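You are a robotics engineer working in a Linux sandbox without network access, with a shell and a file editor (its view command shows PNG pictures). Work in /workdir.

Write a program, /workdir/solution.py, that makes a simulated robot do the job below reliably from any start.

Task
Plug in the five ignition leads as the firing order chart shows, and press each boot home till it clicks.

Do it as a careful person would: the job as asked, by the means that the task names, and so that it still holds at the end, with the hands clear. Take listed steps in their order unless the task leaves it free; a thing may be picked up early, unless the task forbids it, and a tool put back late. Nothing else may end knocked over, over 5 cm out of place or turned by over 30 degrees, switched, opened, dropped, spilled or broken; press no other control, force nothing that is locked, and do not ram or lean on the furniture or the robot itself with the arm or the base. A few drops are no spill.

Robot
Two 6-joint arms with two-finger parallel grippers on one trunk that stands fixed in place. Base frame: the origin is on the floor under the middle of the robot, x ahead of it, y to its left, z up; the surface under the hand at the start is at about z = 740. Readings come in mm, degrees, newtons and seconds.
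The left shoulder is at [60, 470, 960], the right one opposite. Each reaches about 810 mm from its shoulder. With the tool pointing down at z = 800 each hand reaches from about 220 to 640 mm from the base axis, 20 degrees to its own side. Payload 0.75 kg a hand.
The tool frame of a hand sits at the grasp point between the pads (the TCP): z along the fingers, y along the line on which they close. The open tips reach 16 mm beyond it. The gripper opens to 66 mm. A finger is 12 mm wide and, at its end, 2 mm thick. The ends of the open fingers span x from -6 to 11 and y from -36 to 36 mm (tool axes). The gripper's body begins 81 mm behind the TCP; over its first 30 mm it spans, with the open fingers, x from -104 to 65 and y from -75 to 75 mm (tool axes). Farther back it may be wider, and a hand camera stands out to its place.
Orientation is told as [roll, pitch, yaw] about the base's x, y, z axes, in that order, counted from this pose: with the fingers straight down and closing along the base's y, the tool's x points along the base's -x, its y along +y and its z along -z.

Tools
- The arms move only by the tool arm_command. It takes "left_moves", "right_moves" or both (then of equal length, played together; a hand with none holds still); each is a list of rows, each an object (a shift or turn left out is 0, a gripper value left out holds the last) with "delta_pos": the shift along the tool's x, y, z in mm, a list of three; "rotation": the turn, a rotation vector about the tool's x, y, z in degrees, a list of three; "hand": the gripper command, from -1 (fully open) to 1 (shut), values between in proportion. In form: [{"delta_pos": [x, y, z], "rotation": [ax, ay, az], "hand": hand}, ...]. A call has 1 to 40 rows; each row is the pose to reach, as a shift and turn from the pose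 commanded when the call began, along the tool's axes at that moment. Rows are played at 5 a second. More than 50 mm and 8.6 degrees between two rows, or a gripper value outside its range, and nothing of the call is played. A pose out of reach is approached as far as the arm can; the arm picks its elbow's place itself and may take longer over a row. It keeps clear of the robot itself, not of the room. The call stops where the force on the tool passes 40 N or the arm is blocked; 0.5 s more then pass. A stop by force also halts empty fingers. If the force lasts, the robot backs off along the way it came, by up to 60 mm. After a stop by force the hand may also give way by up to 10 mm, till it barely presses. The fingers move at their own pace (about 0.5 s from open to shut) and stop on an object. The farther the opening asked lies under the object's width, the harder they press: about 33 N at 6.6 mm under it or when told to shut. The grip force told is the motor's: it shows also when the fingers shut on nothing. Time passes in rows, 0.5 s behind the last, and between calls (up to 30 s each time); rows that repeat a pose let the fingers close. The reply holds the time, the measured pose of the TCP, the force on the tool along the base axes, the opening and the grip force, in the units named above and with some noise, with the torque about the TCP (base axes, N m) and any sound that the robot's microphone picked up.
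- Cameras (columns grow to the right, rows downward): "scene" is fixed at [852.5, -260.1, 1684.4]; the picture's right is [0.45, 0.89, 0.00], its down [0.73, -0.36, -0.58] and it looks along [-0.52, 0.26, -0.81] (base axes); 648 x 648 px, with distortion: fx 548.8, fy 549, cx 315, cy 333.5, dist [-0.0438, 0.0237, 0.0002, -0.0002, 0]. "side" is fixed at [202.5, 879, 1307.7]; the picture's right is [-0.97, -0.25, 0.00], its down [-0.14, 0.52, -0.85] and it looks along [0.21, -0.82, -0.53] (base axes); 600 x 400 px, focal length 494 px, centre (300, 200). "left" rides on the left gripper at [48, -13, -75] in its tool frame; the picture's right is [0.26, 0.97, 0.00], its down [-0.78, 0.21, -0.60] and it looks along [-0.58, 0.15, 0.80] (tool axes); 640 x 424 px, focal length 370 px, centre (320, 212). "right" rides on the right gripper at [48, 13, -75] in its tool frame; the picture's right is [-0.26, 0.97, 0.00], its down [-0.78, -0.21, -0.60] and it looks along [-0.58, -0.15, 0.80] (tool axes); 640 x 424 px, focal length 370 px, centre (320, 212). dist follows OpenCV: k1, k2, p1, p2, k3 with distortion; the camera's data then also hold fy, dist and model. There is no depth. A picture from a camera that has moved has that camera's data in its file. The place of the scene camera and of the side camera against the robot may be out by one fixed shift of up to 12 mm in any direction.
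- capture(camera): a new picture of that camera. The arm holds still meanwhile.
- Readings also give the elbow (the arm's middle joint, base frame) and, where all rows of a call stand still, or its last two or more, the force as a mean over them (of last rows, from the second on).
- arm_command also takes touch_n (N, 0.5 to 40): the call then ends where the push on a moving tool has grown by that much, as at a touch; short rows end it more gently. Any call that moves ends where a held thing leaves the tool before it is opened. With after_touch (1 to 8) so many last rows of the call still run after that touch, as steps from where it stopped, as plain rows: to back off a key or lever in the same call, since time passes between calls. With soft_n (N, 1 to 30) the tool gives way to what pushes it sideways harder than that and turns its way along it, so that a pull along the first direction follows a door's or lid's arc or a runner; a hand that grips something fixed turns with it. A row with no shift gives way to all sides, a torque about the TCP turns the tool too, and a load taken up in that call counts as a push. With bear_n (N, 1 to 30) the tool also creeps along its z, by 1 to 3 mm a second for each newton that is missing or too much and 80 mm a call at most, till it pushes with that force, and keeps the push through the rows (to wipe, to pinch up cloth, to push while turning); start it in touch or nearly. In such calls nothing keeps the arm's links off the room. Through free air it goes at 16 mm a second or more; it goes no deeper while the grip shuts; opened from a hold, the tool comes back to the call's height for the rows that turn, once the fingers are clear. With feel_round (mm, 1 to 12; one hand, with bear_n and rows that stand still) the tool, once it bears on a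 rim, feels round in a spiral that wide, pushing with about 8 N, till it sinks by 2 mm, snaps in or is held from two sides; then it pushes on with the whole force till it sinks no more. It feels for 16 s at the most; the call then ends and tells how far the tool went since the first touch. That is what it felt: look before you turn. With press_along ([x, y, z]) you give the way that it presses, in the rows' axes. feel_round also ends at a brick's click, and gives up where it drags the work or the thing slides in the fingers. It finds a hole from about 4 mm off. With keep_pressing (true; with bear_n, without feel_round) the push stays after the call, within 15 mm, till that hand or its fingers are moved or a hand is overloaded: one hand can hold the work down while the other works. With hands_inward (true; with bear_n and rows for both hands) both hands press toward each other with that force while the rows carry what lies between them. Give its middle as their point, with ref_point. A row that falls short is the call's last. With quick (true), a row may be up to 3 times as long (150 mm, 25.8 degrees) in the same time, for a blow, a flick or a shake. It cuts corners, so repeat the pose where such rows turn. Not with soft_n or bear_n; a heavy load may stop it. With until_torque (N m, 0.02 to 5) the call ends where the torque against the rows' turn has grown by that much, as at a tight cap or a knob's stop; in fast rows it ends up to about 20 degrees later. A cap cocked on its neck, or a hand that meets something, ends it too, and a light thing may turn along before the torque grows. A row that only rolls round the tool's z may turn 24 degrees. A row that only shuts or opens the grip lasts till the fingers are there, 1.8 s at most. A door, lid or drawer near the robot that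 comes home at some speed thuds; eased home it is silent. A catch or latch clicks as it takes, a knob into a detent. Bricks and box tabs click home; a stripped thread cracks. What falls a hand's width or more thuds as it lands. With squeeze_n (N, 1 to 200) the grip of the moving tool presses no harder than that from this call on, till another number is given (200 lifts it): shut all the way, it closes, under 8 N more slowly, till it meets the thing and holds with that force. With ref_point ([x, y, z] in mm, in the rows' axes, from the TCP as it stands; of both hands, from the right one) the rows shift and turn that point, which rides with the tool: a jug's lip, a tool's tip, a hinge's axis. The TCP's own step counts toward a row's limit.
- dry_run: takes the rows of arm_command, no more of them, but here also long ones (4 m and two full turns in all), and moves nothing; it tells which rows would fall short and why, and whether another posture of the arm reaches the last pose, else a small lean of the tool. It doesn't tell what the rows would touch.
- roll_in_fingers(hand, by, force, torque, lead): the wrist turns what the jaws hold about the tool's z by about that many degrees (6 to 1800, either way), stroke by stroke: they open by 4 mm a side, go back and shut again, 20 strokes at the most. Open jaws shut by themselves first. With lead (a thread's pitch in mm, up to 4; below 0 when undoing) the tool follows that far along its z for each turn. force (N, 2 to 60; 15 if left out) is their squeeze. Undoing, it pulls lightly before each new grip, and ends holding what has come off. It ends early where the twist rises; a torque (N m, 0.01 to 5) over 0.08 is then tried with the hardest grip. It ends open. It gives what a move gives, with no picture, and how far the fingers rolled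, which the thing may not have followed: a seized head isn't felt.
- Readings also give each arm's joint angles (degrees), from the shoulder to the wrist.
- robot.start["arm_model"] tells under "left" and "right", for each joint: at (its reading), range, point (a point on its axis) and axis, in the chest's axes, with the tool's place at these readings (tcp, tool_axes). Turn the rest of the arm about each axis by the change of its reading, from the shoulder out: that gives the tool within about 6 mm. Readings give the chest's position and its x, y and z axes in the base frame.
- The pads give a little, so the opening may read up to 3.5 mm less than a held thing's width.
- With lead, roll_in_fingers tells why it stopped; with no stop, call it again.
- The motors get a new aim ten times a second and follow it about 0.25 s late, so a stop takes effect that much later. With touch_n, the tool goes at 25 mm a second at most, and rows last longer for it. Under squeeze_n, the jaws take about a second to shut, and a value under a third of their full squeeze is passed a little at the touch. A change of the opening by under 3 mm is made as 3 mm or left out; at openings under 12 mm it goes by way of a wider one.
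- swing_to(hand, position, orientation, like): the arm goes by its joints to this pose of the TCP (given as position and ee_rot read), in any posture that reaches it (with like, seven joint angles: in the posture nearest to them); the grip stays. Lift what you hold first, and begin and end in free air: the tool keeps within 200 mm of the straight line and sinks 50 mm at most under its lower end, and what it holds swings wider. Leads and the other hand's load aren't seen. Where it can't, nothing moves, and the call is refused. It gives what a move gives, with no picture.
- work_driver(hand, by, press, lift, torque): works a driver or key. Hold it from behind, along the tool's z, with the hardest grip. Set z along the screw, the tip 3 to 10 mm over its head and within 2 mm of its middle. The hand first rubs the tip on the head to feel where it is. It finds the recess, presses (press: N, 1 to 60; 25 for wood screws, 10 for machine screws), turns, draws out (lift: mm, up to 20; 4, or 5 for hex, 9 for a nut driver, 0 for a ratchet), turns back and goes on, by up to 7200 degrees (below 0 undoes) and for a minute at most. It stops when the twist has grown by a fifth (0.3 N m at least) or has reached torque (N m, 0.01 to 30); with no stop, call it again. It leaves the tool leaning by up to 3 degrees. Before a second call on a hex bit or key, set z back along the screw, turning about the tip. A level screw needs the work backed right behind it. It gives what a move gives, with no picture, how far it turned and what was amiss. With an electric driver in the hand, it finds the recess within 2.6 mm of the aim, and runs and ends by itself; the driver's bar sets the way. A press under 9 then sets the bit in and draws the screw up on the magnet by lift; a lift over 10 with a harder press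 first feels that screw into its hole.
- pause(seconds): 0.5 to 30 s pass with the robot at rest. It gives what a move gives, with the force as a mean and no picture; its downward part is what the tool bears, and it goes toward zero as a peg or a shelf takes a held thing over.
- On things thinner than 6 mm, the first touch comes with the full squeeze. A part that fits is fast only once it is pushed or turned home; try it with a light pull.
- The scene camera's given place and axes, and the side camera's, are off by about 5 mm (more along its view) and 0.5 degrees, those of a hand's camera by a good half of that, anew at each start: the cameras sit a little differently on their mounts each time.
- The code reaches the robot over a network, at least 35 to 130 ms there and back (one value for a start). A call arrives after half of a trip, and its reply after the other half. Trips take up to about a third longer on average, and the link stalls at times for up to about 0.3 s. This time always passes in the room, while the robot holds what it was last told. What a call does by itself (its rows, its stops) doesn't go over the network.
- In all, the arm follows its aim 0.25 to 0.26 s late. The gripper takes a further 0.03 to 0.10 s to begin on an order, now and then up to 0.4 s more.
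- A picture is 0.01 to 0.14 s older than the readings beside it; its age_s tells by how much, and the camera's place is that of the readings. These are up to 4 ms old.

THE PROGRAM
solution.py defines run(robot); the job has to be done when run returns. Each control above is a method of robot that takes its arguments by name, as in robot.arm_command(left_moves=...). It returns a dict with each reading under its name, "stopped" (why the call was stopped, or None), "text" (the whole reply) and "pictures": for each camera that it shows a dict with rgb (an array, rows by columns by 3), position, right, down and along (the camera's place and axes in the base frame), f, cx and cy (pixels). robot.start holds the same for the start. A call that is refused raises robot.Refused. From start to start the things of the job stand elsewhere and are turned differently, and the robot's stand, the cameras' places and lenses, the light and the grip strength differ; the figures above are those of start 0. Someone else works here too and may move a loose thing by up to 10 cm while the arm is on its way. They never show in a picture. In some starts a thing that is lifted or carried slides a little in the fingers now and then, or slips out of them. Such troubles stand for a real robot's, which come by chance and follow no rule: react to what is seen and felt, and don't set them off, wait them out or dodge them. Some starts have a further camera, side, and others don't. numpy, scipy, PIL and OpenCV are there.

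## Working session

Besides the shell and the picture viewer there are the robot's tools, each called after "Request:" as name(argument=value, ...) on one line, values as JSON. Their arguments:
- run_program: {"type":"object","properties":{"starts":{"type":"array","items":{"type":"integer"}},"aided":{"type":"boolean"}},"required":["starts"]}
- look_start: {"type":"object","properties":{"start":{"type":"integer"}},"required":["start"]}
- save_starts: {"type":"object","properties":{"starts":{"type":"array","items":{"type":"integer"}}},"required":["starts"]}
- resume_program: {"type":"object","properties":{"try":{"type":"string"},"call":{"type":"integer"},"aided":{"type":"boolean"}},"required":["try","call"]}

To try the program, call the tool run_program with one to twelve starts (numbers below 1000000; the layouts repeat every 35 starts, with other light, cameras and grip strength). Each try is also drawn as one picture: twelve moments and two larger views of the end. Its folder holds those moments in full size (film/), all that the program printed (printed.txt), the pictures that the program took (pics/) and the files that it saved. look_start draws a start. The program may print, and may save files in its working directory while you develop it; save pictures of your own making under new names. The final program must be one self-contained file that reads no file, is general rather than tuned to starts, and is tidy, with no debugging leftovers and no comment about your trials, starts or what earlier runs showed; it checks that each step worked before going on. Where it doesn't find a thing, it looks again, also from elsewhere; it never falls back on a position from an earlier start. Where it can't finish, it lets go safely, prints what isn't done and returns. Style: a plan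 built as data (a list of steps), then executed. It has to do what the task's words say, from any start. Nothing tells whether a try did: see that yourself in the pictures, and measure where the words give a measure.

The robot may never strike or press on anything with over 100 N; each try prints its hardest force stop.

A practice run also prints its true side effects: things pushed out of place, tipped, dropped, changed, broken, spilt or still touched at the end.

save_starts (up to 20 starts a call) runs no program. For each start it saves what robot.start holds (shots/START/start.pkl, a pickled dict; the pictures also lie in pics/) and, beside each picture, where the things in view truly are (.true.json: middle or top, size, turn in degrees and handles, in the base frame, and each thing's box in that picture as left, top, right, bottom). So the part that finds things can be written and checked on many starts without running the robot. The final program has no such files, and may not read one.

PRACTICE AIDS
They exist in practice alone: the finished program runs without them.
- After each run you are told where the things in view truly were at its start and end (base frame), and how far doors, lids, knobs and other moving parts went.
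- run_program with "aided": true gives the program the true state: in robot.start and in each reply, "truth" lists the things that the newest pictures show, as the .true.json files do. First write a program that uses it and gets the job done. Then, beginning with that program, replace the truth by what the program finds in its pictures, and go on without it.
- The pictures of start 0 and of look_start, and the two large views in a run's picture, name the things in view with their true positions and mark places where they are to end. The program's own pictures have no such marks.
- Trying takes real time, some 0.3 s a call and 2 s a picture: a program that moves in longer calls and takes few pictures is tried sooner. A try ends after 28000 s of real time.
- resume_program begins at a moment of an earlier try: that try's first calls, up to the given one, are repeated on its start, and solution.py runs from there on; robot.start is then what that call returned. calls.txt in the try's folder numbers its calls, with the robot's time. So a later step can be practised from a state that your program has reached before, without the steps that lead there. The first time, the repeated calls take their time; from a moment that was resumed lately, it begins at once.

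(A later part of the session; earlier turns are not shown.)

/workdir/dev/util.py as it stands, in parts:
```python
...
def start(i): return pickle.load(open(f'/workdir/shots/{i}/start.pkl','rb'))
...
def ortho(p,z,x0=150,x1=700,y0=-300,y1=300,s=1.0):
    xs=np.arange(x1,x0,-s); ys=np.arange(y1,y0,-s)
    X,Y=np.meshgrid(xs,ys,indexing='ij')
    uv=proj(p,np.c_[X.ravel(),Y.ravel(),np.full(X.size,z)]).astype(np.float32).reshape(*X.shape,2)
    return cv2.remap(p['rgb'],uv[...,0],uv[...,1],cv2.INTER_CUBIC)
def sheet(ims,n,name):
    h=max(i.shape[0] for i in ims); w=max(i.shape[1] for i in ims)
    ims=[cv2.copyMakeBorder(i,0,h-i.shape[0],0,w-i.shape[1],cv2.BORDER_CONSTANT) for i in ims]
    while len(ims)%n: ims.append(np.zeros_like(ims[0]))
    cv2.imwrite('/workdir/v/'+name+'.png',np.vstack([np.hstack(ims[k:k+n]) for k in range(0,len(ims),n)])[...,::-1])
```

View /workdir/v/a.png

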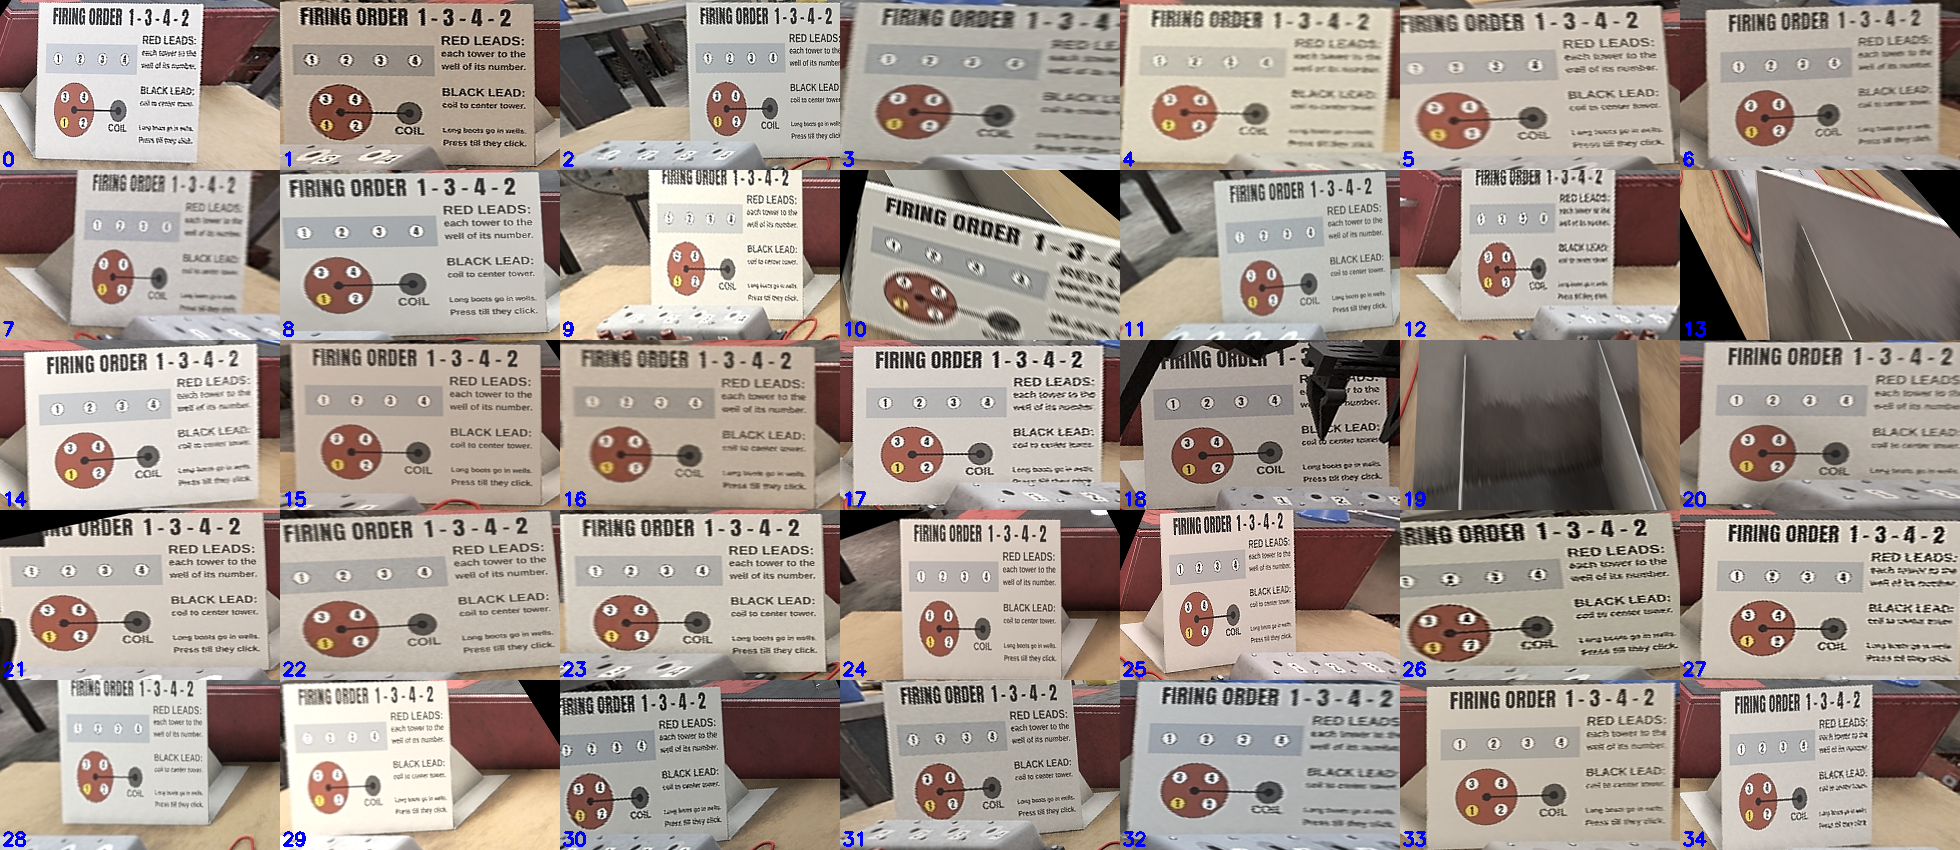

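Request:
run_program(starts=[0])

```text
start 0: the program ran to its end; ended at 15 s after 7 calls; force stops 0; side effects: none; picture: runs/003_start0/film.png
truly, at the start (base frame, mm): red ignition lead middle [517.0, 479.0, 744.0]; red short boot middle [402.0, 426.0, 748.0], turned 126.0 degrees; red long boot middle [423.0, 377.0, 749.0], turned 126.0 degrees; red ignition lead middle [437.0, 321.0, 744.0]; red short boot middle [319.0, 277.0, 748.0], turned 122.0 degrees; red long boot middle [337.0, 226.0, 749.0], turned 122.0 degrees; red ignition lead middle [495.0, -293.0, 744.0]; red short boot middle [395.0, -216.0, 748.0], turned 65.0 degrees; red long boot middle [362.0, -258.0, 749.0], turned 65.0 degrees; red ignition lead middle [371.0, -294.0, 746.0]; red short boot middle [243.0, -269.0, 748.0], turned 113.0 degrees; red long boot middle [253.0, -321.0, 749.0], turned 113.0 degrees; black ignition lead middle [228.0, 72.0, 744.0]; black short boot middle [225.0, 229.0, 748.0], turned 1.0 degrees; black short boot middle [231.0, -85.0, 748.0], turned -179.0 degrees
truly, at the end (base frame, mm): red ignition lead middle [517.0, 479.0, 744.0]; red short boot middle [402.0, 426.0, 748.0], turned 126.0 degrees; red long boot middle [423.0, 377.0, 749.0], turned 126.0 degrees; red ignition lead middle [437.0, 321.0, 744.0]; red short boot middle [319.0, 277.0, 748.0], turned 122.0 degrees; red long boot middle [337.0, 226.0, 749.0], turned 122.0 degrees; red ignition lead middle [495.0, -293.0, 744.0]; red short boot middle [395.0, -216.0, 748.0], turned 65.0 degrees; red long boot middle [362.0, -258.0, 749.0], turned 65.0 degrees; red ignition lead middle [371.0, -294.0, 746.0]; red short boot middle [243.0, -269.0, 748.0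], turned 113.0 degrees; red long boot middle [253.0, -321.0, 749.0], turned 113.0 degrees; black ignition lead middle [228.0, 72.0, 744.0]; black short boot middle [225.0, 229.0, 748.0], turned 1.0 degrees; black short boot middle [231.0, -85.0, 748.0], turned -179.0 degrees
mm and 0.0 degrees; no clear posture reaches the last pose from here)', 'pictures': {}}
1.1000521183013916 time: 13.3
left_position: [302.0, 249.4, 991.7]
left_ee_rot: [1.1, 20.7, 0.4]
left_force: [7.5, -5.4, 1.2]
left_torque: [0.08, -0.11, 0.08]
left_grip_width: 66.0
left_grip_force: 0.1
left_joint angles: [35.6, 6.6, 0.0, 97.4, 11.2, 93.6, 34.8]
left_elbow: [136.1, 416.0, 1251.1]
right_position: [369.0, -194.6, 999.7]
right_ee_rot: [-1.1, 1.0, 0.3]
right_force: [-1.6, -1.5, -0.3]
right_torque: [0.08, -0.02, 0.01]
right_grip_width: 66.0
right_grip_force: 0.0
right_joint angles: [41.8, 12.2, 0.0, 85.6, -0.2, 83.6, 41.5]
right_elbow: [151.0, -389.2, 1241.3]
chest position: [-0.1, 0.0, 960.1]
chest axes: [[1.0, 0.0, 0.0], [0.0, 1.0, 0.0], [0.0, 0.0, 1.0]] ['stopped', 'text', 'time', 'left_position', 'left_ee_rot', 'left_force', 'left_torque', 'left_grip_width', 'left_grip_force', 'left_joint angles', 'left_elbow', 'right_position', 'right_ee_rot', 'right_force', 'right_torque', 'right_grip_width', 'right_grip_force', 'right_joint angles', 'right_elbow', 'chest position', 'chest axes', 'pictures'] []
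1.2632317543029785
1.0485310554504395 time: 15.2
left_position: [300.2, 249.8, 991.6]
left_ee_rot: [0.9, 21.0, 0.3]
left_force: [7.2, -5.4, 1.5]
left_mean force: [7.67, -5.81, 1.09]
left_torque: [0.09, 0.01, 0.03]
left_grip_width: 33.0
left_grip_force: 0.0
left_joint angles: [35.6, 6.3, 0.0, 97.8, 11.4, 93.6, 34.6]
left_elbow: [134.9, 416.0, 1251.8]
right_position: [369.4, -194.5, 999.6]
right_ee_rot: [-1.1, 0.9, 0.3]
right_force: [0.4, 0.0, 0.8]
right_mean force: [0.68, 0.27, 0.25]
right_torque: [0.08, -0.07, 0.04]
right_grip_width: 0.0
right_grip_force: 26.0
right_joint angles: [41.8, 12.2, 0.0, 85.7, -0.2, 83.5, 41.5]
right_elbow: [151.0, -389.2, 1241.3]
left joints allow a turn about the tool's z of: [210.0, -140.0]
right joints allow a turn about the tool's z of: [130.0, -210.0]
chest position: [-0.1, 0.0, 960.1]
chest axes: [[1.0, 0.0, 0.0], [0.0, 1.0, 0.0], [0.0, 0.0, 1.0]] ['stopped', 'text', 'time', 'left_position', 'left_ee_rot', 'left_force', 'left_mean force', 'left_torque', 'left_grip_width', 'left_grip_force', 'left_joint angles', 'left_elbow', 'right_position', 'right_ee_rot', 'right_force', 'right_mean force', 'right_torque', 'right_grip_width', 'right_grip_force', 'right_joint angles', 'right_elbow', "left joints allow a turn about the tool's z of", "right joints allow a turn about the tool's z of", 'chest position', 'chest axes', 'pictures'] []
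```

```bash
cd /workdir; ls -R runs | head -40; grep -v "^left_\|^right_\|^chest" runs/003_start0/printed.txt | cut -c1-900; cat runs/003_start0/calls.txt; grep "left_position\|left_ee" runs/003_start0/printed.txt | cut -c1-60
```

```text
runs:
003_start0

runs/003_start0:
calls.txt
film
film.png
pics
printed.txt
solution.py

runs/003_start0/film:
00_0s.png
01_0s.png
02_12s.png
03_12s.png
04_12s.png
05_12s.png
06_13s.png
07_13s.png
08_13s.png
09_13s.png
10_15s.png
11_15s.png

runs/003_start0/pics:
000_left.json
000_left.png
000_right.json
000_right.png
000_scene.json
000_scene.png
000_side.json
000_side.png
002_left.json
002_left.png
007_scene.json
007_scene.png
/workdir/runs/003_start0 ['.link', 'solution.py', 'printed.txt', 'pics'] 2 3.13.15 (main, Aug  5 2026, 12:25:43) [GCC 15.3.0] ['Refused', '__class__', '__delattr__', '__dict__', '__dir__', '__doc__', '__eq__', '__firstlineno__', '__format__', '__ge__', '__getattr__', '__getattribute__', '__getstate__', '__gt__', '__hash__', '__init__', '__init_subclass__', '__le__', '__lt__', '__module__', '__ne__', '__new__', '__reduce__', '__reduce_ex__', '__repr__', '__setattr__', '__sizeof__', '__static_attributes__', '__str__', '__subclasshook__', '__weakref__', '_answer', '_n', 'start']
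1.3182449340820312 time: 1.4
left joints allow a turn about the tool's z of: [220.0, -120.0]
0.7817132472991943 taken ['stopped', 'text', 'taken', 'pictures'] ['left']
5.463125705718994 time: 12.1
0.7399654388427734 {'stopped': None, 'text': 'left hand would fall short: row 2 (row 2: joint 2 at its end (1 is at the shoulder); short by 484.0 mm and 0.0 degrees; no clear posture reaches the last pose from here)', 'left hand would fall short': 'row 2 (row 2: joint 2 at its end (1 is at the shoulder); short by 484.0 mm and 0.0 degrees; no clear posture reaches the last pose from here)', 'pictures': {}}
1.1000521183013916 time: 13.3
1.2632317543029785
1.0485310554504395 time: 15.2
left joints allow a turn about the tool's z of: [210.0, -140.0]
right joints allow a turn about the tool's z of: [130.0, -210.0]
1 1.4 s arm_command
2 1.5 s capture
3 12.1 s pause
4 12.2 s dry_run
5 13.3 s swing_to
6 13.4 s capture
7 15.2 s arm_command
left_position: [317.0, 158.2, 1030.3]
left_ee_rot: [1.0, 0.8, -0.2]
chest axes: [[1.0, 0.0, 0.0], [0.0, 1.0, 0.0], [0.0, 0.0, 1.
left_position: [316.6, 158.7, 1029.3]
left_ee_rot: [1.1, 0.8, -0.2]
chest axes: [[1.0, 0.0, 0.0], [0.0, 1.0, 0.0], [0.0, 0.0, 1.
left_position: [302.0, 249.4, 991.7]
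left_ee_rot: [1.1, 20.7, 0.4]
chest axes: [[1.0, 0.0, 0.0], [0.0, 1.0, 0.0], [0.0, 0.0, 1.
left_position: [300.2, 249.8, 991.6]
left_ee_rot: [0.9, 21.0, 0.3]
chest axes: [[1.0, 0.0, 0.0], [0.0, 1.0, 0.0], [0.0, 0.0, 1.
```

```bash
cd /workdir; python3 -c "
import sys; sys.path.insert(0,'dev')
from util import *
ims=[]
for i in [0,1,2,4,11,12,14,17,22,23,26,31]:
    s=start(i); p=s['pictures']['scene']
    im=ortho(p,810,200,620,-250,250,1.0)
    for x in range(200,620,100): cv2.line(im,(0,620-x),(8,620-x),(0,255,0))
    for y in range(-200,250,100): cv2.line(im,(250-y,0),(250-y,8),(0,255,0))
    cv2.putText(im,str(i),(2,25),0,.6,(0,0,255),2); ims.append(im)
sheet(ims,4,'a')
"
```

```text
(no output)
```

View /workdir/v/a.png

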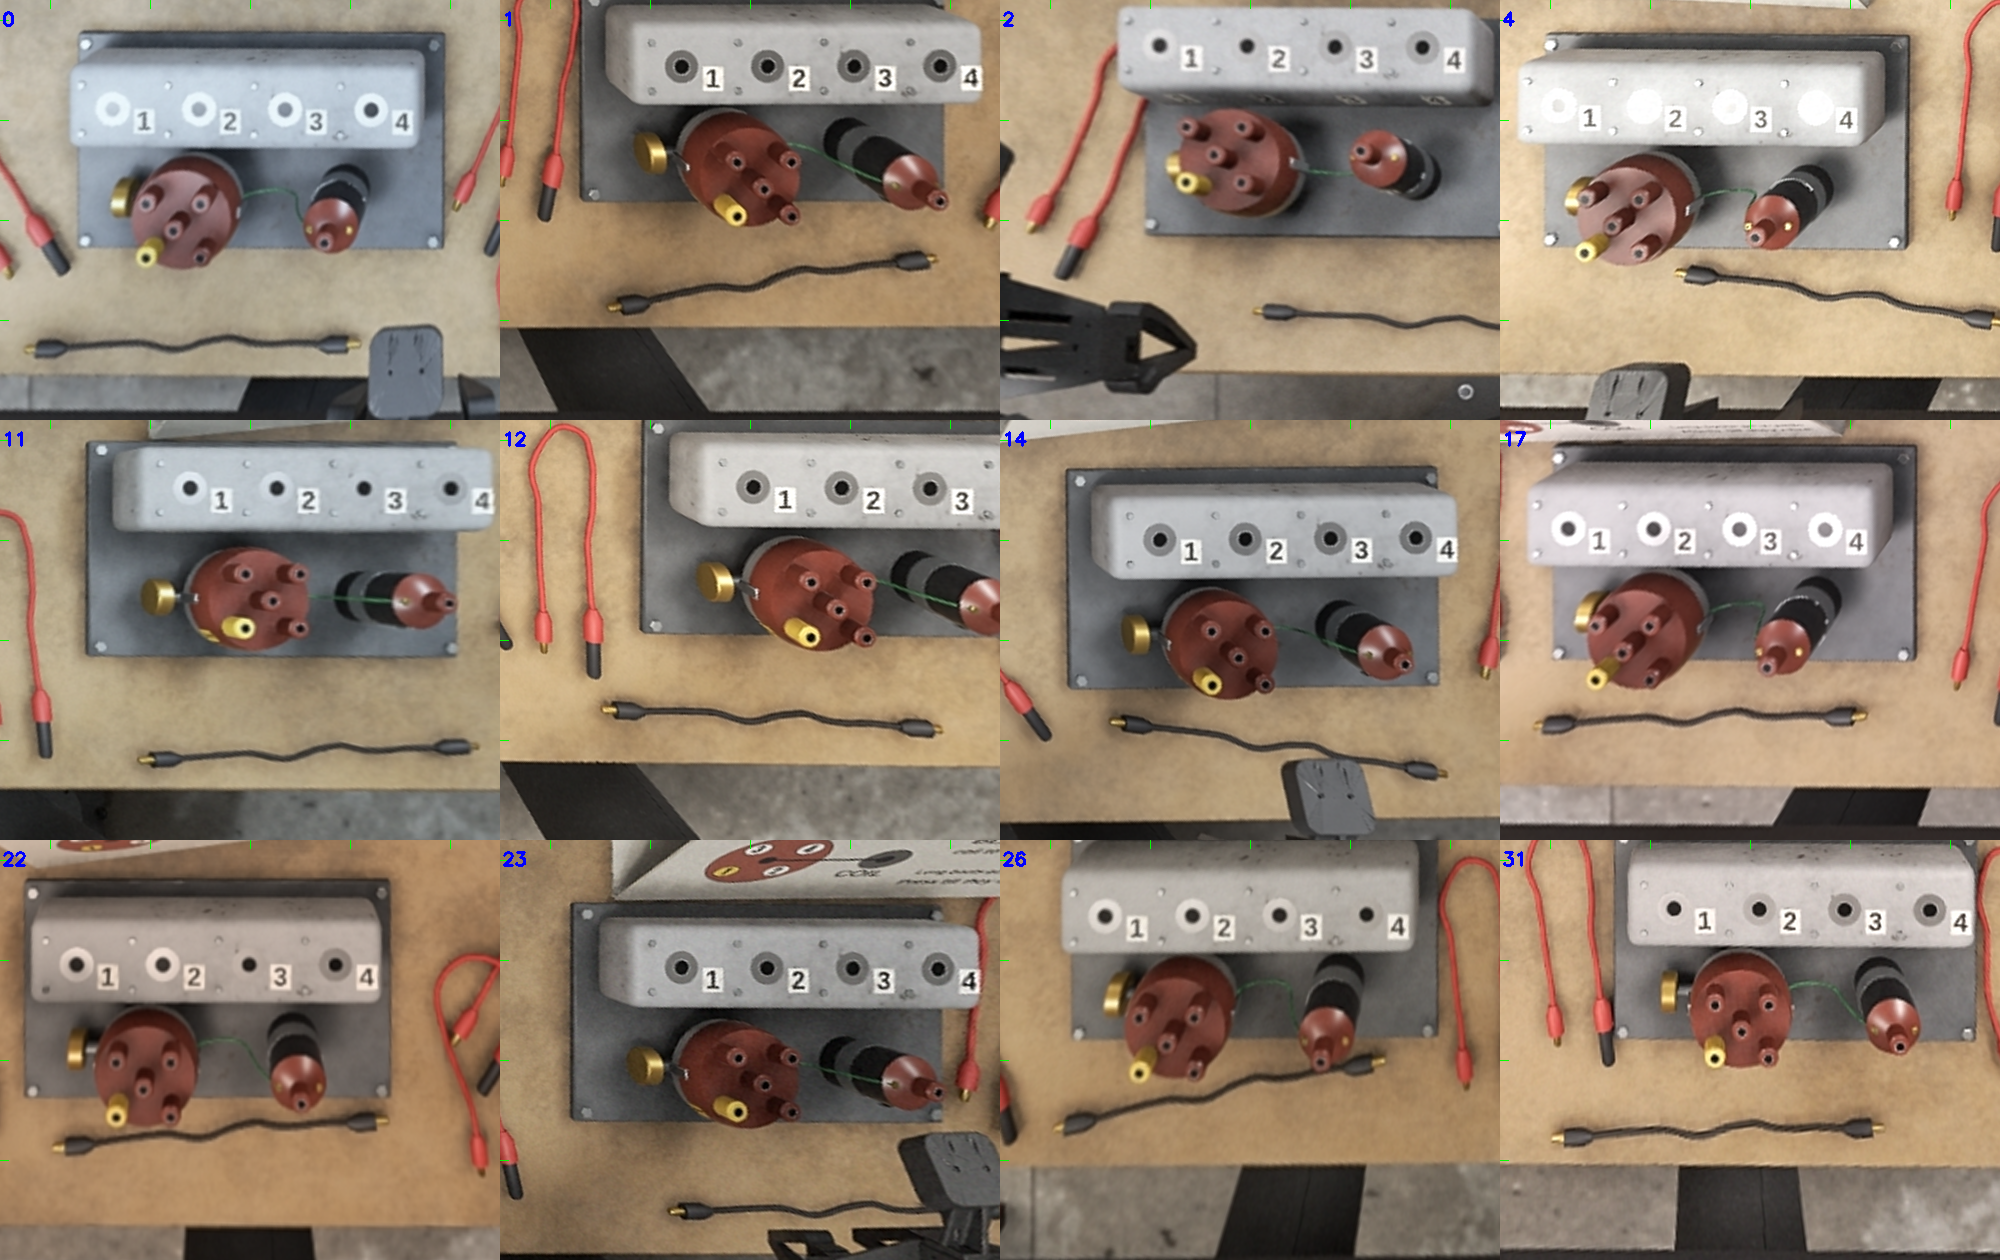

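```bash
cd /workdir; cat > dev/lib.py <<'E'
import numpy as np, cv2, pickle, os
from scipy.spatial.transform import Rotation as Rot
DOWN=np.diag([-1.,1,-1])
def unit(v): v=np.asarray(v,float); return v/np.linalg.norm(v)
def rv(v): return Rot.from_rotvec(v,degrees=True).as_matrix()
def logr(R): return Rot.from_matrix(R).as_rotvec(degrees=True)
def pose(R,p):
    T=np.eye(4); T[:3,:3]=R; T[:3,3]=p; return T
def inv(T): return pose(T[:3,:3].T,-T[:3,:3].T@T[:3,3])
def read_pose(r,h): return pose(Rot.from_euler('xyz',r[h+'_ee_rot'],degrees=True).as_matrix()@DOWN,r[h+'_position'])
def cam_pose(p):
    U,_,V=np.linalg.svd(np.c_[p['right'],p['down'],p['along']]); return pose(U@V,p['position'])
def tool_R(az,tilt):
    "fingers lean by tilt from straight down toward azimuth az; camera behind"
    return rv([0,0,az])@rv([0,-tilt,0])@DOWN
class Arm:
    def __init__(s,robot,h):
        s.robot=robot; s.h=h; s.r=robot.start; s.cmd=read_pose(s.r,h); s.grip=-1; s.n=0
        s.mount=inv(s.cmd)@cam_pose(robot.start['pictures'][h]) if h in robot.start['pictures'] else None
    @property
    def T(s): return read_pose(s.r,s.h)
    def rows(s,Ts,step=35,ang=6):
        out=[]; A=s.cmd
        for B in Ts:
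            w=logr(A[:3,:3].T@B[:3,:3]); n=int(max(1,np.ceil(np.linalg.norm(B[:3,3]-A[:3,3])/step),np.ceil(np.linalg.norm(w)/ang)))
            for k in range(1,n+1): out.append(pose(A[:3,:3]@rv(w*k/n),A[:3,3]+(B[:3,3]-A[:3,3])*k/n))
            A=B
        return out
    def go(s,*Ts,step=35,ang=6,grip=None,**kw):
        if grip is not None: s.grip=grip
        P=s.rows(Ts,step,ang)
        while P:
            Q,P=P[:40],P[40:]
            I=inv(s.cmd)
            s.r=s.robot.arm_command(**{s.h+'_moves':[dict(delta_pos=(I@T)[:3,3].tolist(),rotation=logr((I@T)[:3,:3]).tolist(),hand=float(s.grip)) for T in Q]},**kw)
            s.cmd=Q[-1]
            if s.r['stopped']:
                print('stopped',s.r['stopped']); s.cmd=s.T; break
        return s.r
    def show(s,tag=''):
        r=s.r;h=s.h
        print(tag,h,'cmd',s.cmd[:3,3].round(1),'off',(s.T[:3,3]-s.cmd[:3,3]).round(1),logr(s.T[:3,:3]@s.cmd[:3,:3].T).round(1),'F',r[h+'_force'],'w',r[h+'_grip_width'],r[h+'_grip_force'],'q',r[h+'_joint angles'],{k:v for k,v in r.items() if not k.startswith(('left','right','chest','text','pictures','time','stopped','truth'))})
    def shot(s,cam=None,tag=''):
        p=s.robot.capture(camera=cam or s.h)['pictures'][cam or s.h]
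        p=dict(p); p['read']={k:v for k,v in s.r.items() if k not in('pictures','text')}; p['cam']=cam or s.h; p['tag']=tag; p['cmd']=s.cmd
        k=len([f for f in os.listdir('.') if f.endswith('.pkl')])
        pickle.dump(p,open(f's{k:03d}.pkl','wb')); return p
    def look_pose(s,R,target,d):
        "tool pose with axes R whose camera sees target straight ahead at distance d"
        C=R@s.mount[:3,:3]
        return pose(R,np.asarray(target)-C[:,2]*d-R@s.mount[:3,3])
E
cat > solution.py <<'E'
import sys; sys.path.insert(0,'/workdir/dev')
from lib import *
def run(robot):
    L,R=Arm(robot,'left'),Arm(robot,'right')
    print(L.mount.round(4),R.mount.round(4))
    R.go(pose(tool_R(0,0),[330,-380,1050])); R.show()
    def views(A,lst):
        for az,tilt,t,d in lst:
            T=A.look_pose(tool_R(az,tilt),t,d)
            A.go(T); A.show(str((az,tilt))); A.shot()
    dist=[405,65,850]; coil=[405,-85,860]
    views(L,[(0,-25,[440,40,820],330),(0,-25,[440,40,820],240),(0,0,dist,200),(0,0,dist,150),(0,20,dist,150),(0,35,dist,150),(-45,30,dist,160),(-90,20,dist,200),(-90,35,[500,120,820],190),(-45,10,[500,120,820],190),(0,-20,[480,60,820],220),(-45,10,[500,0,820],240),(-30,20,coil,170)])
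    L.go(pose(tool_R(0,0),[330,150,1050]))
    L.go(pose(tool_R(-90,0),[350,130,1000]));L.show()
    R.go(pose(tool_R(90,57),[350,-130,1100]));R.show(); R.shot()
    L.go(pose(tool_R(0,0),[350,130,1000]));L.show(); R.shot()
    L.go(pose(tool_R(0,0),[330,380,1050]))
    R.go(pose(tool_R(0,0),[330,-130,1050]))
    views(R,[(0,-25,[440,-40,820],330),(0,-25,[440,-40,820],240),(0,0,coil,200),(0,30,coil,150),(45,30,coil,160),(90,20,coil,200),(90,35,[500,-120,820],190),(45,10,[500,-120,820],190),(45,10,[500,0,820],240),(30,20,dist,170)])
    R.go(pose(tool_R(0,0),[330,-130,1050]))
    R.go(pose(tool_R(0,0),[330,-380,1050])); R.shot('scene')
E
```

```text
(no output)
```

Request:
run_program(starts=[0])

```text
start 0: the program ran to its end; ended at 69 s after 58 calls; force stops 0; side effects: none; picture: runs/004_start0/film.png
truly, at the start (base frame, mm): red ignition lead middle [517.0, 479.0, 744.0]; red short boot middle [402.0, 426.0, 748.0], turned 126.0 degrees; red long boot middle [423.0, 377.0, 749.0], turned 126.0 degrees; red ignition lead middle [437.0, 321.0, 744.0]; red short boot middle [319.0, 277.0, 748.0], turned 122.0 degrees; red long boot middle [337.0, 226.0, 749.0], turned 122.0 degrees; red ignition lead middle [495.0, -293.0, 744.0]; red short boot middle [395.0, -216.0, 748.0], turned 65.0 degrees; red long boot middle [362.0, -258.0, 749.0], turned 65.0 degrees; red ignition lead middle [371.0, -294.0, 746.0]; red short boot middle [243.0, -269.0, 748.0], turned 113.0 degrees; red long boot middle [253.0, -321.0, 749.0], turned 113.0 degrees; black ignition lead middle [228.0, 72.0, 744.0]; black short boot middle [225.0, 229.0, 748.0], turned 1.0 degrees; black short boot middle [231.0, -85.0, 748.0], turned -179.0 degrees
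truly, at the end (base frame, mm): red ignition lead middle [517.0, 479.0, 744.0]; red short boot middle [402.0, 426.0, 748.0], turned 126.0 degrees; red long boot middle [423.0, 377.0, 749.0], turned 126.0 degrees; red ignition lead middle [437.0, 321.0, 744.0]; red short boot middle [319.0, 277.0, 748.0], turned 122.0 degrees; red long boot middle [337.0, 226.0, 749.0], turned 122.0 degrees; red ignition lead middle [495.0, -293.0, 744.0]; red short boot middle [395.0, -216.0, 748.0], turned 65.0 degrees; red long boot middle [362.0, -258.0, 749.0], turned 65.0 degrees; red ignition lead middle [371.0, -294.0, 746.0]; red short boot middle [243.0, -269.0, 748.0], turned 113.0 degrees; red long boot middle [253.0, -321.0, 749.0], turned 113.0 degrees; black ignition lead middle [228.0, 72.0, 744.0]; black short boot middle [225.0, 229.0, 748.0], turned 1.0 degrees; black short boot middle [231.0, -85.0, 748.0], turned -179.0 degrees
0.6 -10.8  -0.5] F [-11.9, 13.1, -3.7] w 66.0 0.1 q [42.0, 40.0, 0.0, 48.5, 5.8, 98.7, 42.1] {}
(-45, 10) left cmd [406.   60.4 921. ] off [-7.2 71.4  7. ] [  0.8 -10.4   0.2] F [5.5, -8.1, -0.6] w 66.0 0.1 q [48.6, 16.8, 0.0, 95.2, -11.1, 52.1, 8.7] {}
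(-30, 20) left cmd [339.7 -62.4 901.6] off [-5.1 74.  -0.7] [  0.8 -10.9  -0.5] F [-3.2, 10.1, 0.7] w 66.0 0.0 q [66.9, 27.2, 0.0, 87.4, -29.3, 48.4, 51.8] {}
 left cmd [ 350.  130. 1000.] off [-24.7  69.9   4.2] [ -0.2 -11.3   0.1] F [-2.1, 0.8, 1.7] w 66.0 0.0 q [50.0, -0.3, 0.0, 101.9, -9.1, 71.2, -37.6] {}
 right cmd [ 350. -130. 1100.] off [-0.5 -4.3 -2.6] [-0.4  0.2 -0.5] F [-6.9, -4.4, -3.3] w 66.0 0.0 q [30.4, -3.9, 0.0, 104.6, 57.2, 58.5, -81.6] {}
 left cmd [ 350.  130. 1000.] off [-23.8  70.2   2.4] [  0.  -11.1  -0.8] F [-0.1, -0.1, 0.5] w 66.0 0.1 q [49.8, 0.0, 0.0, 101.9, -8.9, 71.1, 51.3] {}
(0, -25) right cmd [ 391.7   -2.  1052.3] off [-30.4 -61.8  -5.2] [ -0.6 -11.8   0.6] F [-1.5, -1.1, -0.5] w 66.0 0.1 q [49.7, 49.4, 0.0, 14.7, 11.6, 124.7, 55.0] {}
(0, -25) right cmd [408.2 -15.7 964.8] off [-12.9 -61.7   8.2] [  0.2 -12.4  -0.1] F [1.4, 0.9, 3.2] w 66.0 0.1 q [45.9, 42.4, 0.0, 42.5, 9.5, 103.6, 47.5] {}
(0, 0) right cmd [338.  -66.8 945.7] off [ -5.4 -60.6 -13.8] [ -0.2 -11.6   0.1] F [6.5, 8.6, -0.9] w 66.0 0.1 q [55.9, 14.8, 0.0, 96.1, -10.9, 63.1, 60.2] {}
(0, 30) right cmd [349.1 -74.5 880.4] off [  9.9 -61.3  -0.4] [  0.7 -12.1  -0.6] F [1.4, 1.2, 3.3] w 66.0 0.2 q [63.7, 17.7, 0.0, 113.9, -59.4, 44.1, 107.5] {}
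(45, 30) right cmd [ 350.6 -122.3  884.4] off [  7.7 -59.7  -6.5] [  0.1 -12.3  -0.2] F [4.2, 6.9, -3.2] w 66.0 0.0 q [48.6, 5.4, 0.0, 132.0, -67.6, 10.3, 65.3] {}
(90, 20) right cmd [ 386.8 -177.3  917.6] off [ -5.6 -61.5   0.2] [  0.5 -11.7  -0.5] F [-7.9, -3.0, -0.6] w 66.0 0.1 q [29.7, 2.0, 0.0, 119.5, 18.9, 39.7, -74.5] {}
(90, 35) right cmd [ 483.4 -214.7  848.5] off [  6.4 -62.1  23.1] [  0.1 -11.9  -0.2] F [-7.3, -1.3, 1.5] w 66.0 0.1 q [11.2, 21.9, 0.0, 106.0, 49.1, 44.6, -116.2] {}
(45, 10) right cmd [ 436.  -160.4  885.9] off [  0.3 -64.7   5.1] [ -0.3 -11.1   0.3] F [-2.2, -2.9, -3.9] w 66.0 0.0 q [35.1, 13.8, 0.0, 108.0, -7.2, 39.7, -6.1] {}
(45, 10) right cmd [405.7 -60.  920.4] off [ -4.2 -65.2   3.4] [ -0.2 -11.9   0.3] F [-6.1, -6.6, -0.7] w 66.0 0.1 q [49.2, 17.6, 0.0, 95.3, -12.4, 50.0, 9.6] {}
(30, 20) right cmd [339.5  42.9 890.9] off [  3.6 -67.2  -9.2] [ -0.5 -12.2   0.2] F [-3.9, -9.6, 1.3] w 66.0 0.0 q [65.7, 27.3, 0.0, 91.8, -32.9, 43.7, 55.0] {}
```

```bash
cd /workdir; head -16 runs/004_start0/printed.txt; python3 -c "
import sys; sys.path.insert(0,'dev')
from util import *
ims=[pickle.load(open(f'runs/004_start0/s{k:03d}.pkl','rb')) for k in [1,3,5,8,9,13,14,18,21]]
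print(pickle.load(open(f'runs/004_start0/s000.pkl','rb'))['read'].keys())
sheet([p['rgb'] for p in ims],3,'a')
"
```

```text
[[ 2.54900e-01 -7.75700e-01 -5.77400e-01  4.85867e+01]
 [ 9.67000e-01  2.04400e-01  1.52300e-01 -1.27754e+01]
 [-1.00000e-04 -5.97100e-01  8.02200e-01 -7.40631e+01]
 [ 0.00000e+00  0.00000e+00  0.00000e+00  1.00000e+00]] [[-2.56300e-01 -7.76000e-01 -5.76200e-01  4.82311e+01]
 [ 9.66600e-01 -2.05900e-01 -1.52600e-01  1.23594e+01]
 [-2.00000e-04 -5.96100e-01  8.02900e-01 -7.48787e+01]
 [ 0.00000e+00  0.00000e+00  0.00000e+00  1.00000e+00]]
 right cmd [ 330. -380. 1050.] off [1.8 1.2 0.1] [ 0.3  0.3 -0.1] F [7.0, 2.9, 2.7] w 66.0 0.0 q [18.3, -13.5, 0.0, 106.5, 0.4, 87.2, 18.4] {}
(0, -25) left cmd [ 391.9    2.5 1052.8] off [-36.1  69.3   8.3] [  0.5 -11.1  -0.8] F [-6.8, 9.0, -4.7] w 66.0 0.1 q [49.4, 46.1, 0.0, 18.3, 12.2, 124.7, 54.9] {}
(0, -25) left cmd [408.5  16.2 965.4] off [-17.6  68.2   4.5] [  1.1 -10.4  -0.2] F [12.7, -12.9, 2.4] w 66.0 0.1 q [45.6, 42.3, 0.0, 43.7, 10.0, 104.9, 47.2] {}
(0, 0) left cmd [338.1  47.3 936.4] off [-9.4 69.7 -5.2] [  0.8 -10.5  -0.3] F [5.7, -9.3, -1.6] w 66.0 0.1 q [56.8, 16.7, 0.0, 93.4, -10.0, 65.2, 60.2] {}
(0, 0) left cmd [367.   54.9 896.3] off [-4.6 72.1  7.8] [  0.3 -11.2  -0.2] F [-3.3, 3.5, 0.8] w 66.0 0.0 q [52.5, 20.1, 0.0, 93.7, -10.4, 60.0, 57.1] {}
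(0, 20) left cmd [353.5  54.9 880.5] off [ 1.3 71.6 -1.4] [  1.1 -10.4   0.1] F [5.8, -8.8, -2.9] w 66.0 0.0 q [60.8, 18.8, 0.0, 106.6, -38.3, 46.5, 85.6] {}
(0, 35) left cmd [347.3  54.9 866.1] off [ 5.6 69.8  7.6] [ -0.2 -11.1   0.4] F [1.3, -1.8, 3.7] w 66.0 0.0 q [66.6, 20.4, 0.0, 113.6, -65.4, 46.7, 114.8] {}
(-45, 30) left cmd [350.8 102.8 875.1] off [ 1.5 69.3  1.9] [  0.6 -10.9  -0. ] F [4.7, -6.6, -3.0] w 66.0 0.1 q [50.2, 6.2, 0.0, 130.3, -56.3, 11.8, 55.4] {}
(-90, 20) left cmd [387.3 157.4 908.3] off [-11.2  70.2   8.5] [  0.  -10.6  -0.1] F [-7.0, 3.0, -1.4] w 66.0 0.1 q [31.7, 2.8, 0.0, 118.4, 17.8, 40.6, -71.9] {}
dict_keys(['stopped', 'time', 'left_position', 'left_ee_rot', 'left_force', 'left_torque', 'left_grip_width', 'left_grip_force', 'left_joint angles', 'left_elbow', 'left hand out of reach, approached as far as the arm can', 'right_position', 'right_ee_rot', 'right_force', 'right_torque', 'right_grip_width', 'right_grip_force', 'right_joint angles', 'right_elbow', "left joints allow a turn about the tool's z of", 'chest position', 'chest axes'])
```

View /workdir/v/a.png

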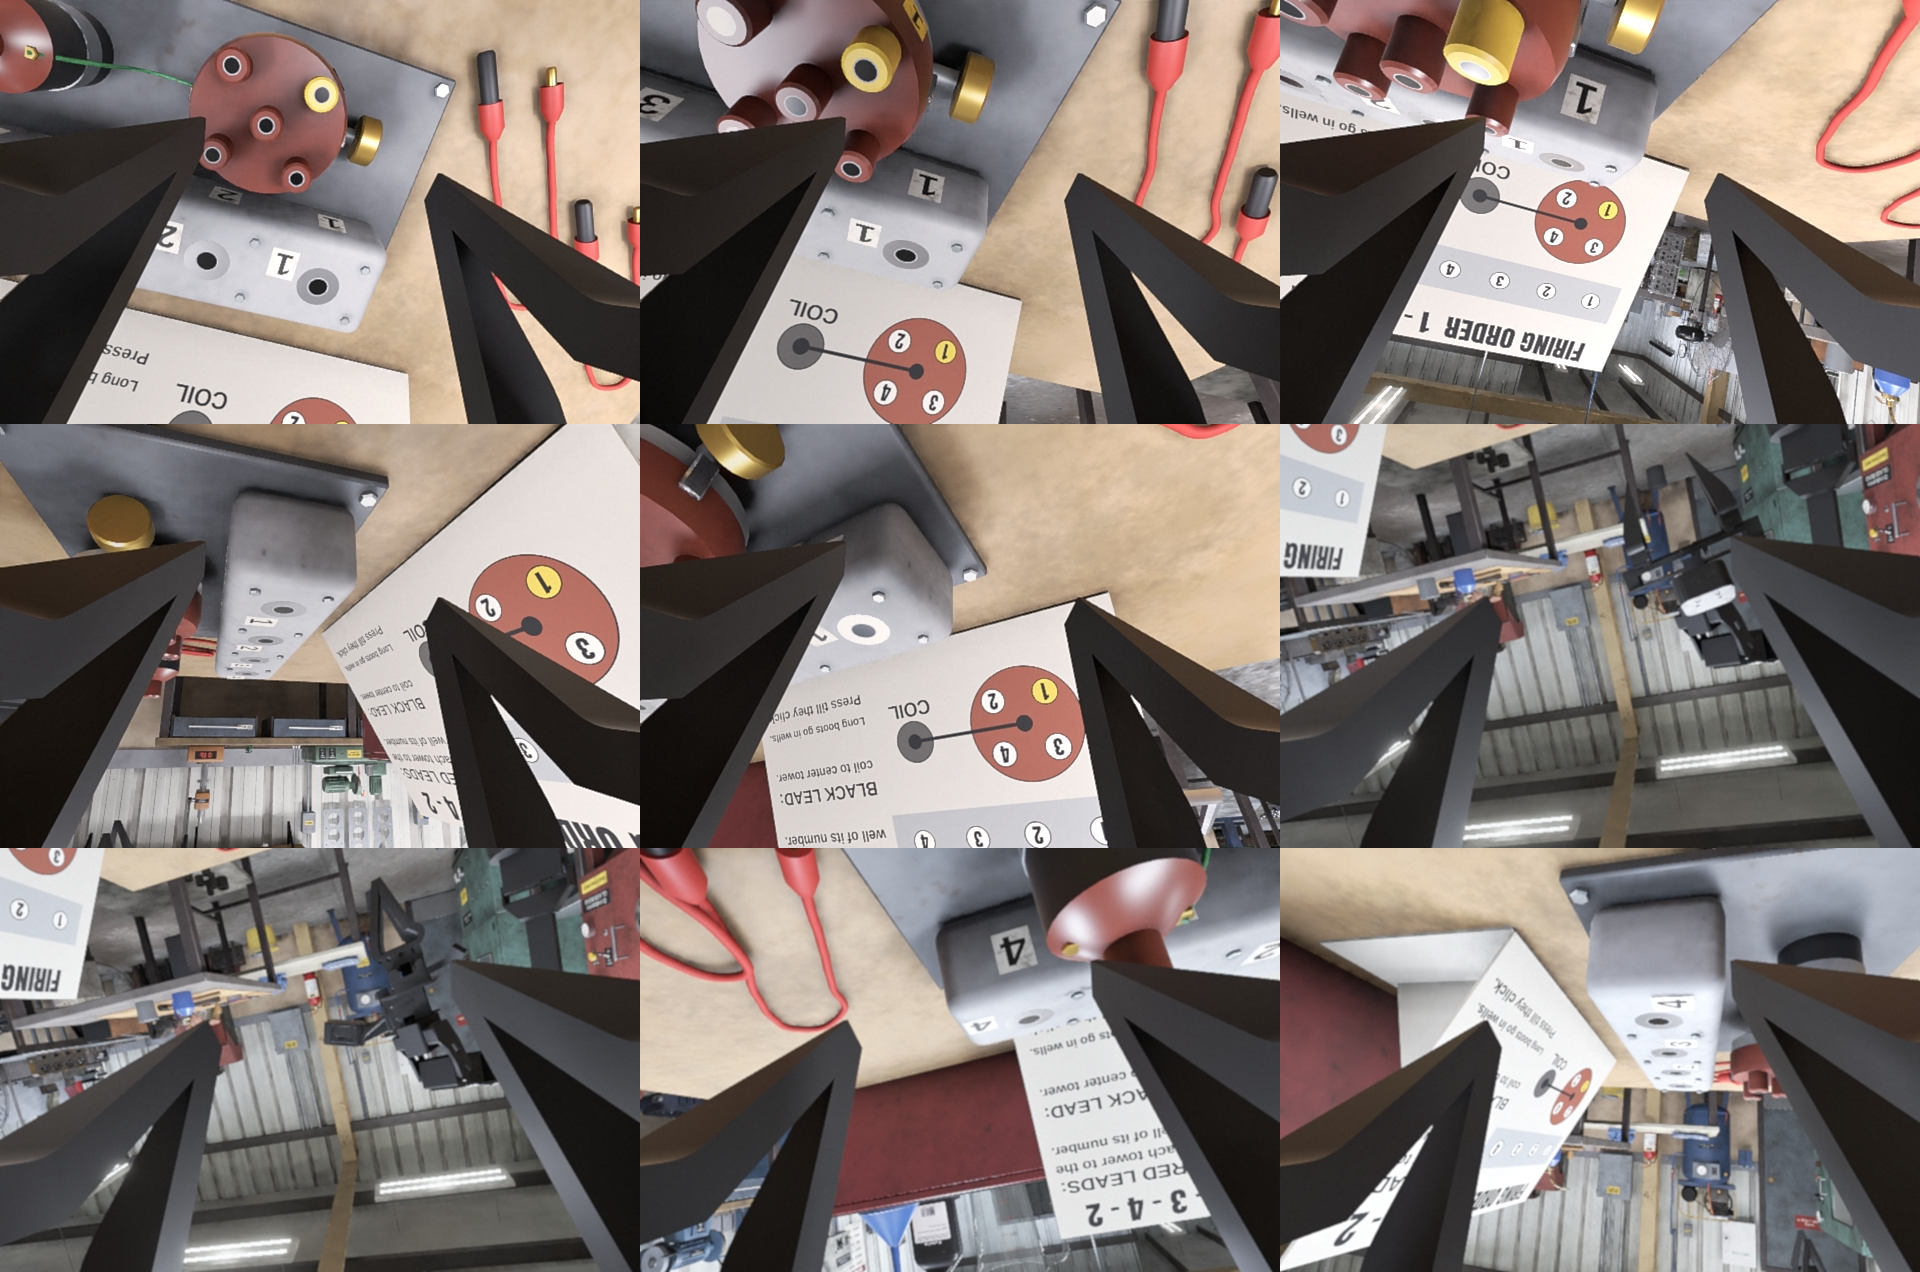

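```bash
cd /workdir; cat > dev/tri0.py <<'E'
import sys; sys.path.insert(0,'/workdir/dev')
from util import *
from scipy.optimize import least_squares
obs={0:dict(b0=(86,44),b1=(435,45),b2=(85,241),b3=(435,242),w1=(113,109),w2=(199,109),w3=(285,110),w4=(371,110),t1=(146,257),t3=(146,203),t4=(201,203),t2=(201,258),c=(173,230),k=(324,242)),
1:dict(b2=(594,193),w1=(681,66),w2=(767,66),w3=(854,66),w4=(940,66),t1=(737,216),t3=(737,161),t4=(791,161),t2=(791,216),c=(764,189),k=(940,201)),
2:dict(b2=(1154,225),w1=(1159,45),w2=(1247,46),w3=(1335,47),w4=(1422,47),t1=(1187,182),t3=(1187,127),t4=(1242,127),t2=(1241,182),c=(1215,154),k=(1366,150)),
11:dict(b0=(101,450),b2=(101,647),b3=(450,649),w1=(190,488),w2=(277,488),w3=(364,488),w4=(451,488),t1=(245,628),t3=(245,574),t4=(300,574),t2=(300,628),c=(272,601),k=(450,603)),
14:dict(b0=(1080,481),b1=(1431,480),b2=(1081,678),b3=(1431,678),w1=(1160,540),w2=(1245,539),w3=(1330,538),w4=(1416,538),t1=(1212,685),t3=(1211,631),t4=(1265,631),t2=(1265,684),c=(1238,658),k=(1405,664)),
17:dict(b0=(1558,457),b1=(1904,457),b2=(1558,653),b3=(1904,654),w1=(1568,528),w2=(1654,529),w3=(1739,529),w4=(1825,530),t1=(1595,680),t3=(1595,625),t4=(1650,625),t2=(1650,680),c=(1622,653),k=(1766,668)),
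22:dict(b0=(34,892),b1=(382,892),b2=(33,1091),b3=(383,1091),w1=(76,964),w2=(163,964),w3=(249,964),w4=(336,964),t1=(116,1116),t3=(116,1061),t4=(171,1061),t2=(171,1116),c=(144,1089),k=(301,1103))}
names=list(obs[0]); S=list(obs)
rays={}
for i in S:
    C=start(i)['pictures']['scene']['position']
    for n,(u,v) in obs[i].items(): rays[i,n]=(C,np.array([620-v%420,250-u%500,810.])-C)
def f(x):
    M=x[:3*len(names)].reshape(-1,3); O=x[3*len(names):].reshape(-1,3); r=[]
    for (i,n),(C,d) in rays.items():
        P=M[names.index(n)]+O[S.index(i)]; r+=list((C+d*(P[2]-C[2])/d[2]-P)[:2])
    return np.r_[r,M[names.index('c')][:2],O[:,2]/5]
x=least_squares(f,np.r_[np.tile([0,0,800.],len(names)),np.tile([400,50,0.],len(S))])
for n,m in zip(names,x.x.reshape(-1,3)): print(n,m.round(1))
print(x.x[3*len(names):].reshape(-1,3).round(1),np.std(x.fun))
E
python3 dev/tri0.py; python3 -c "
import sys; sys.path.insert(0,'dev')
from util import *
ims=[pickle.load(open(f'runs/004_start0/s{k:03d}.pkl','rb')) for k in [4,6,7,12,13,14]]
o=[p['rgb'] for p in ims[:4]]
g=lambda a:(255*(a/255.)**0.55).astype(np.uint8)
o+=[cv2.resize(g(p['rgb'][20:260,260:560]),(530,424),interpolation=cv2.INTER_CUBIC) for p in ims[4:]]
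sheet(o,3,'a')
"
```

```text
b0 [147.4 118.6 798.7]
b1 [ 146.9 -234.7  797.4]
b2 [-52.  118.4 799.2]
b3 [ -53.4 -235.   798.4]
w1 [105.4  64.8 859. ]
w2 [105.2 -16.8 858.7]
w3 [105.1 -98.3 858.9]
w4 [ 105.  -179.8  859.2]
t1 [-25.   25.  877.9]
t3 [ 25.2  25.2 877.5]
t4 [ 25.2 -25.3 877.4]
t2 [-25.  -25.2 877.8]
c [  0.   -0.  877.7]
k [-1.000e-01 -1.445e+02  8.967e+02]
[[424.2  51.4  -1.7]
 [466.8  29.   -7.4]
 [447.2 -20.4   9.9]
 [443.6  26.4   1.9]
 [410.6  47.4   3.3]
 [427.4  86.7  -6.7]
 [416.2 100.6   0.7]] 0.6406261111516062
```

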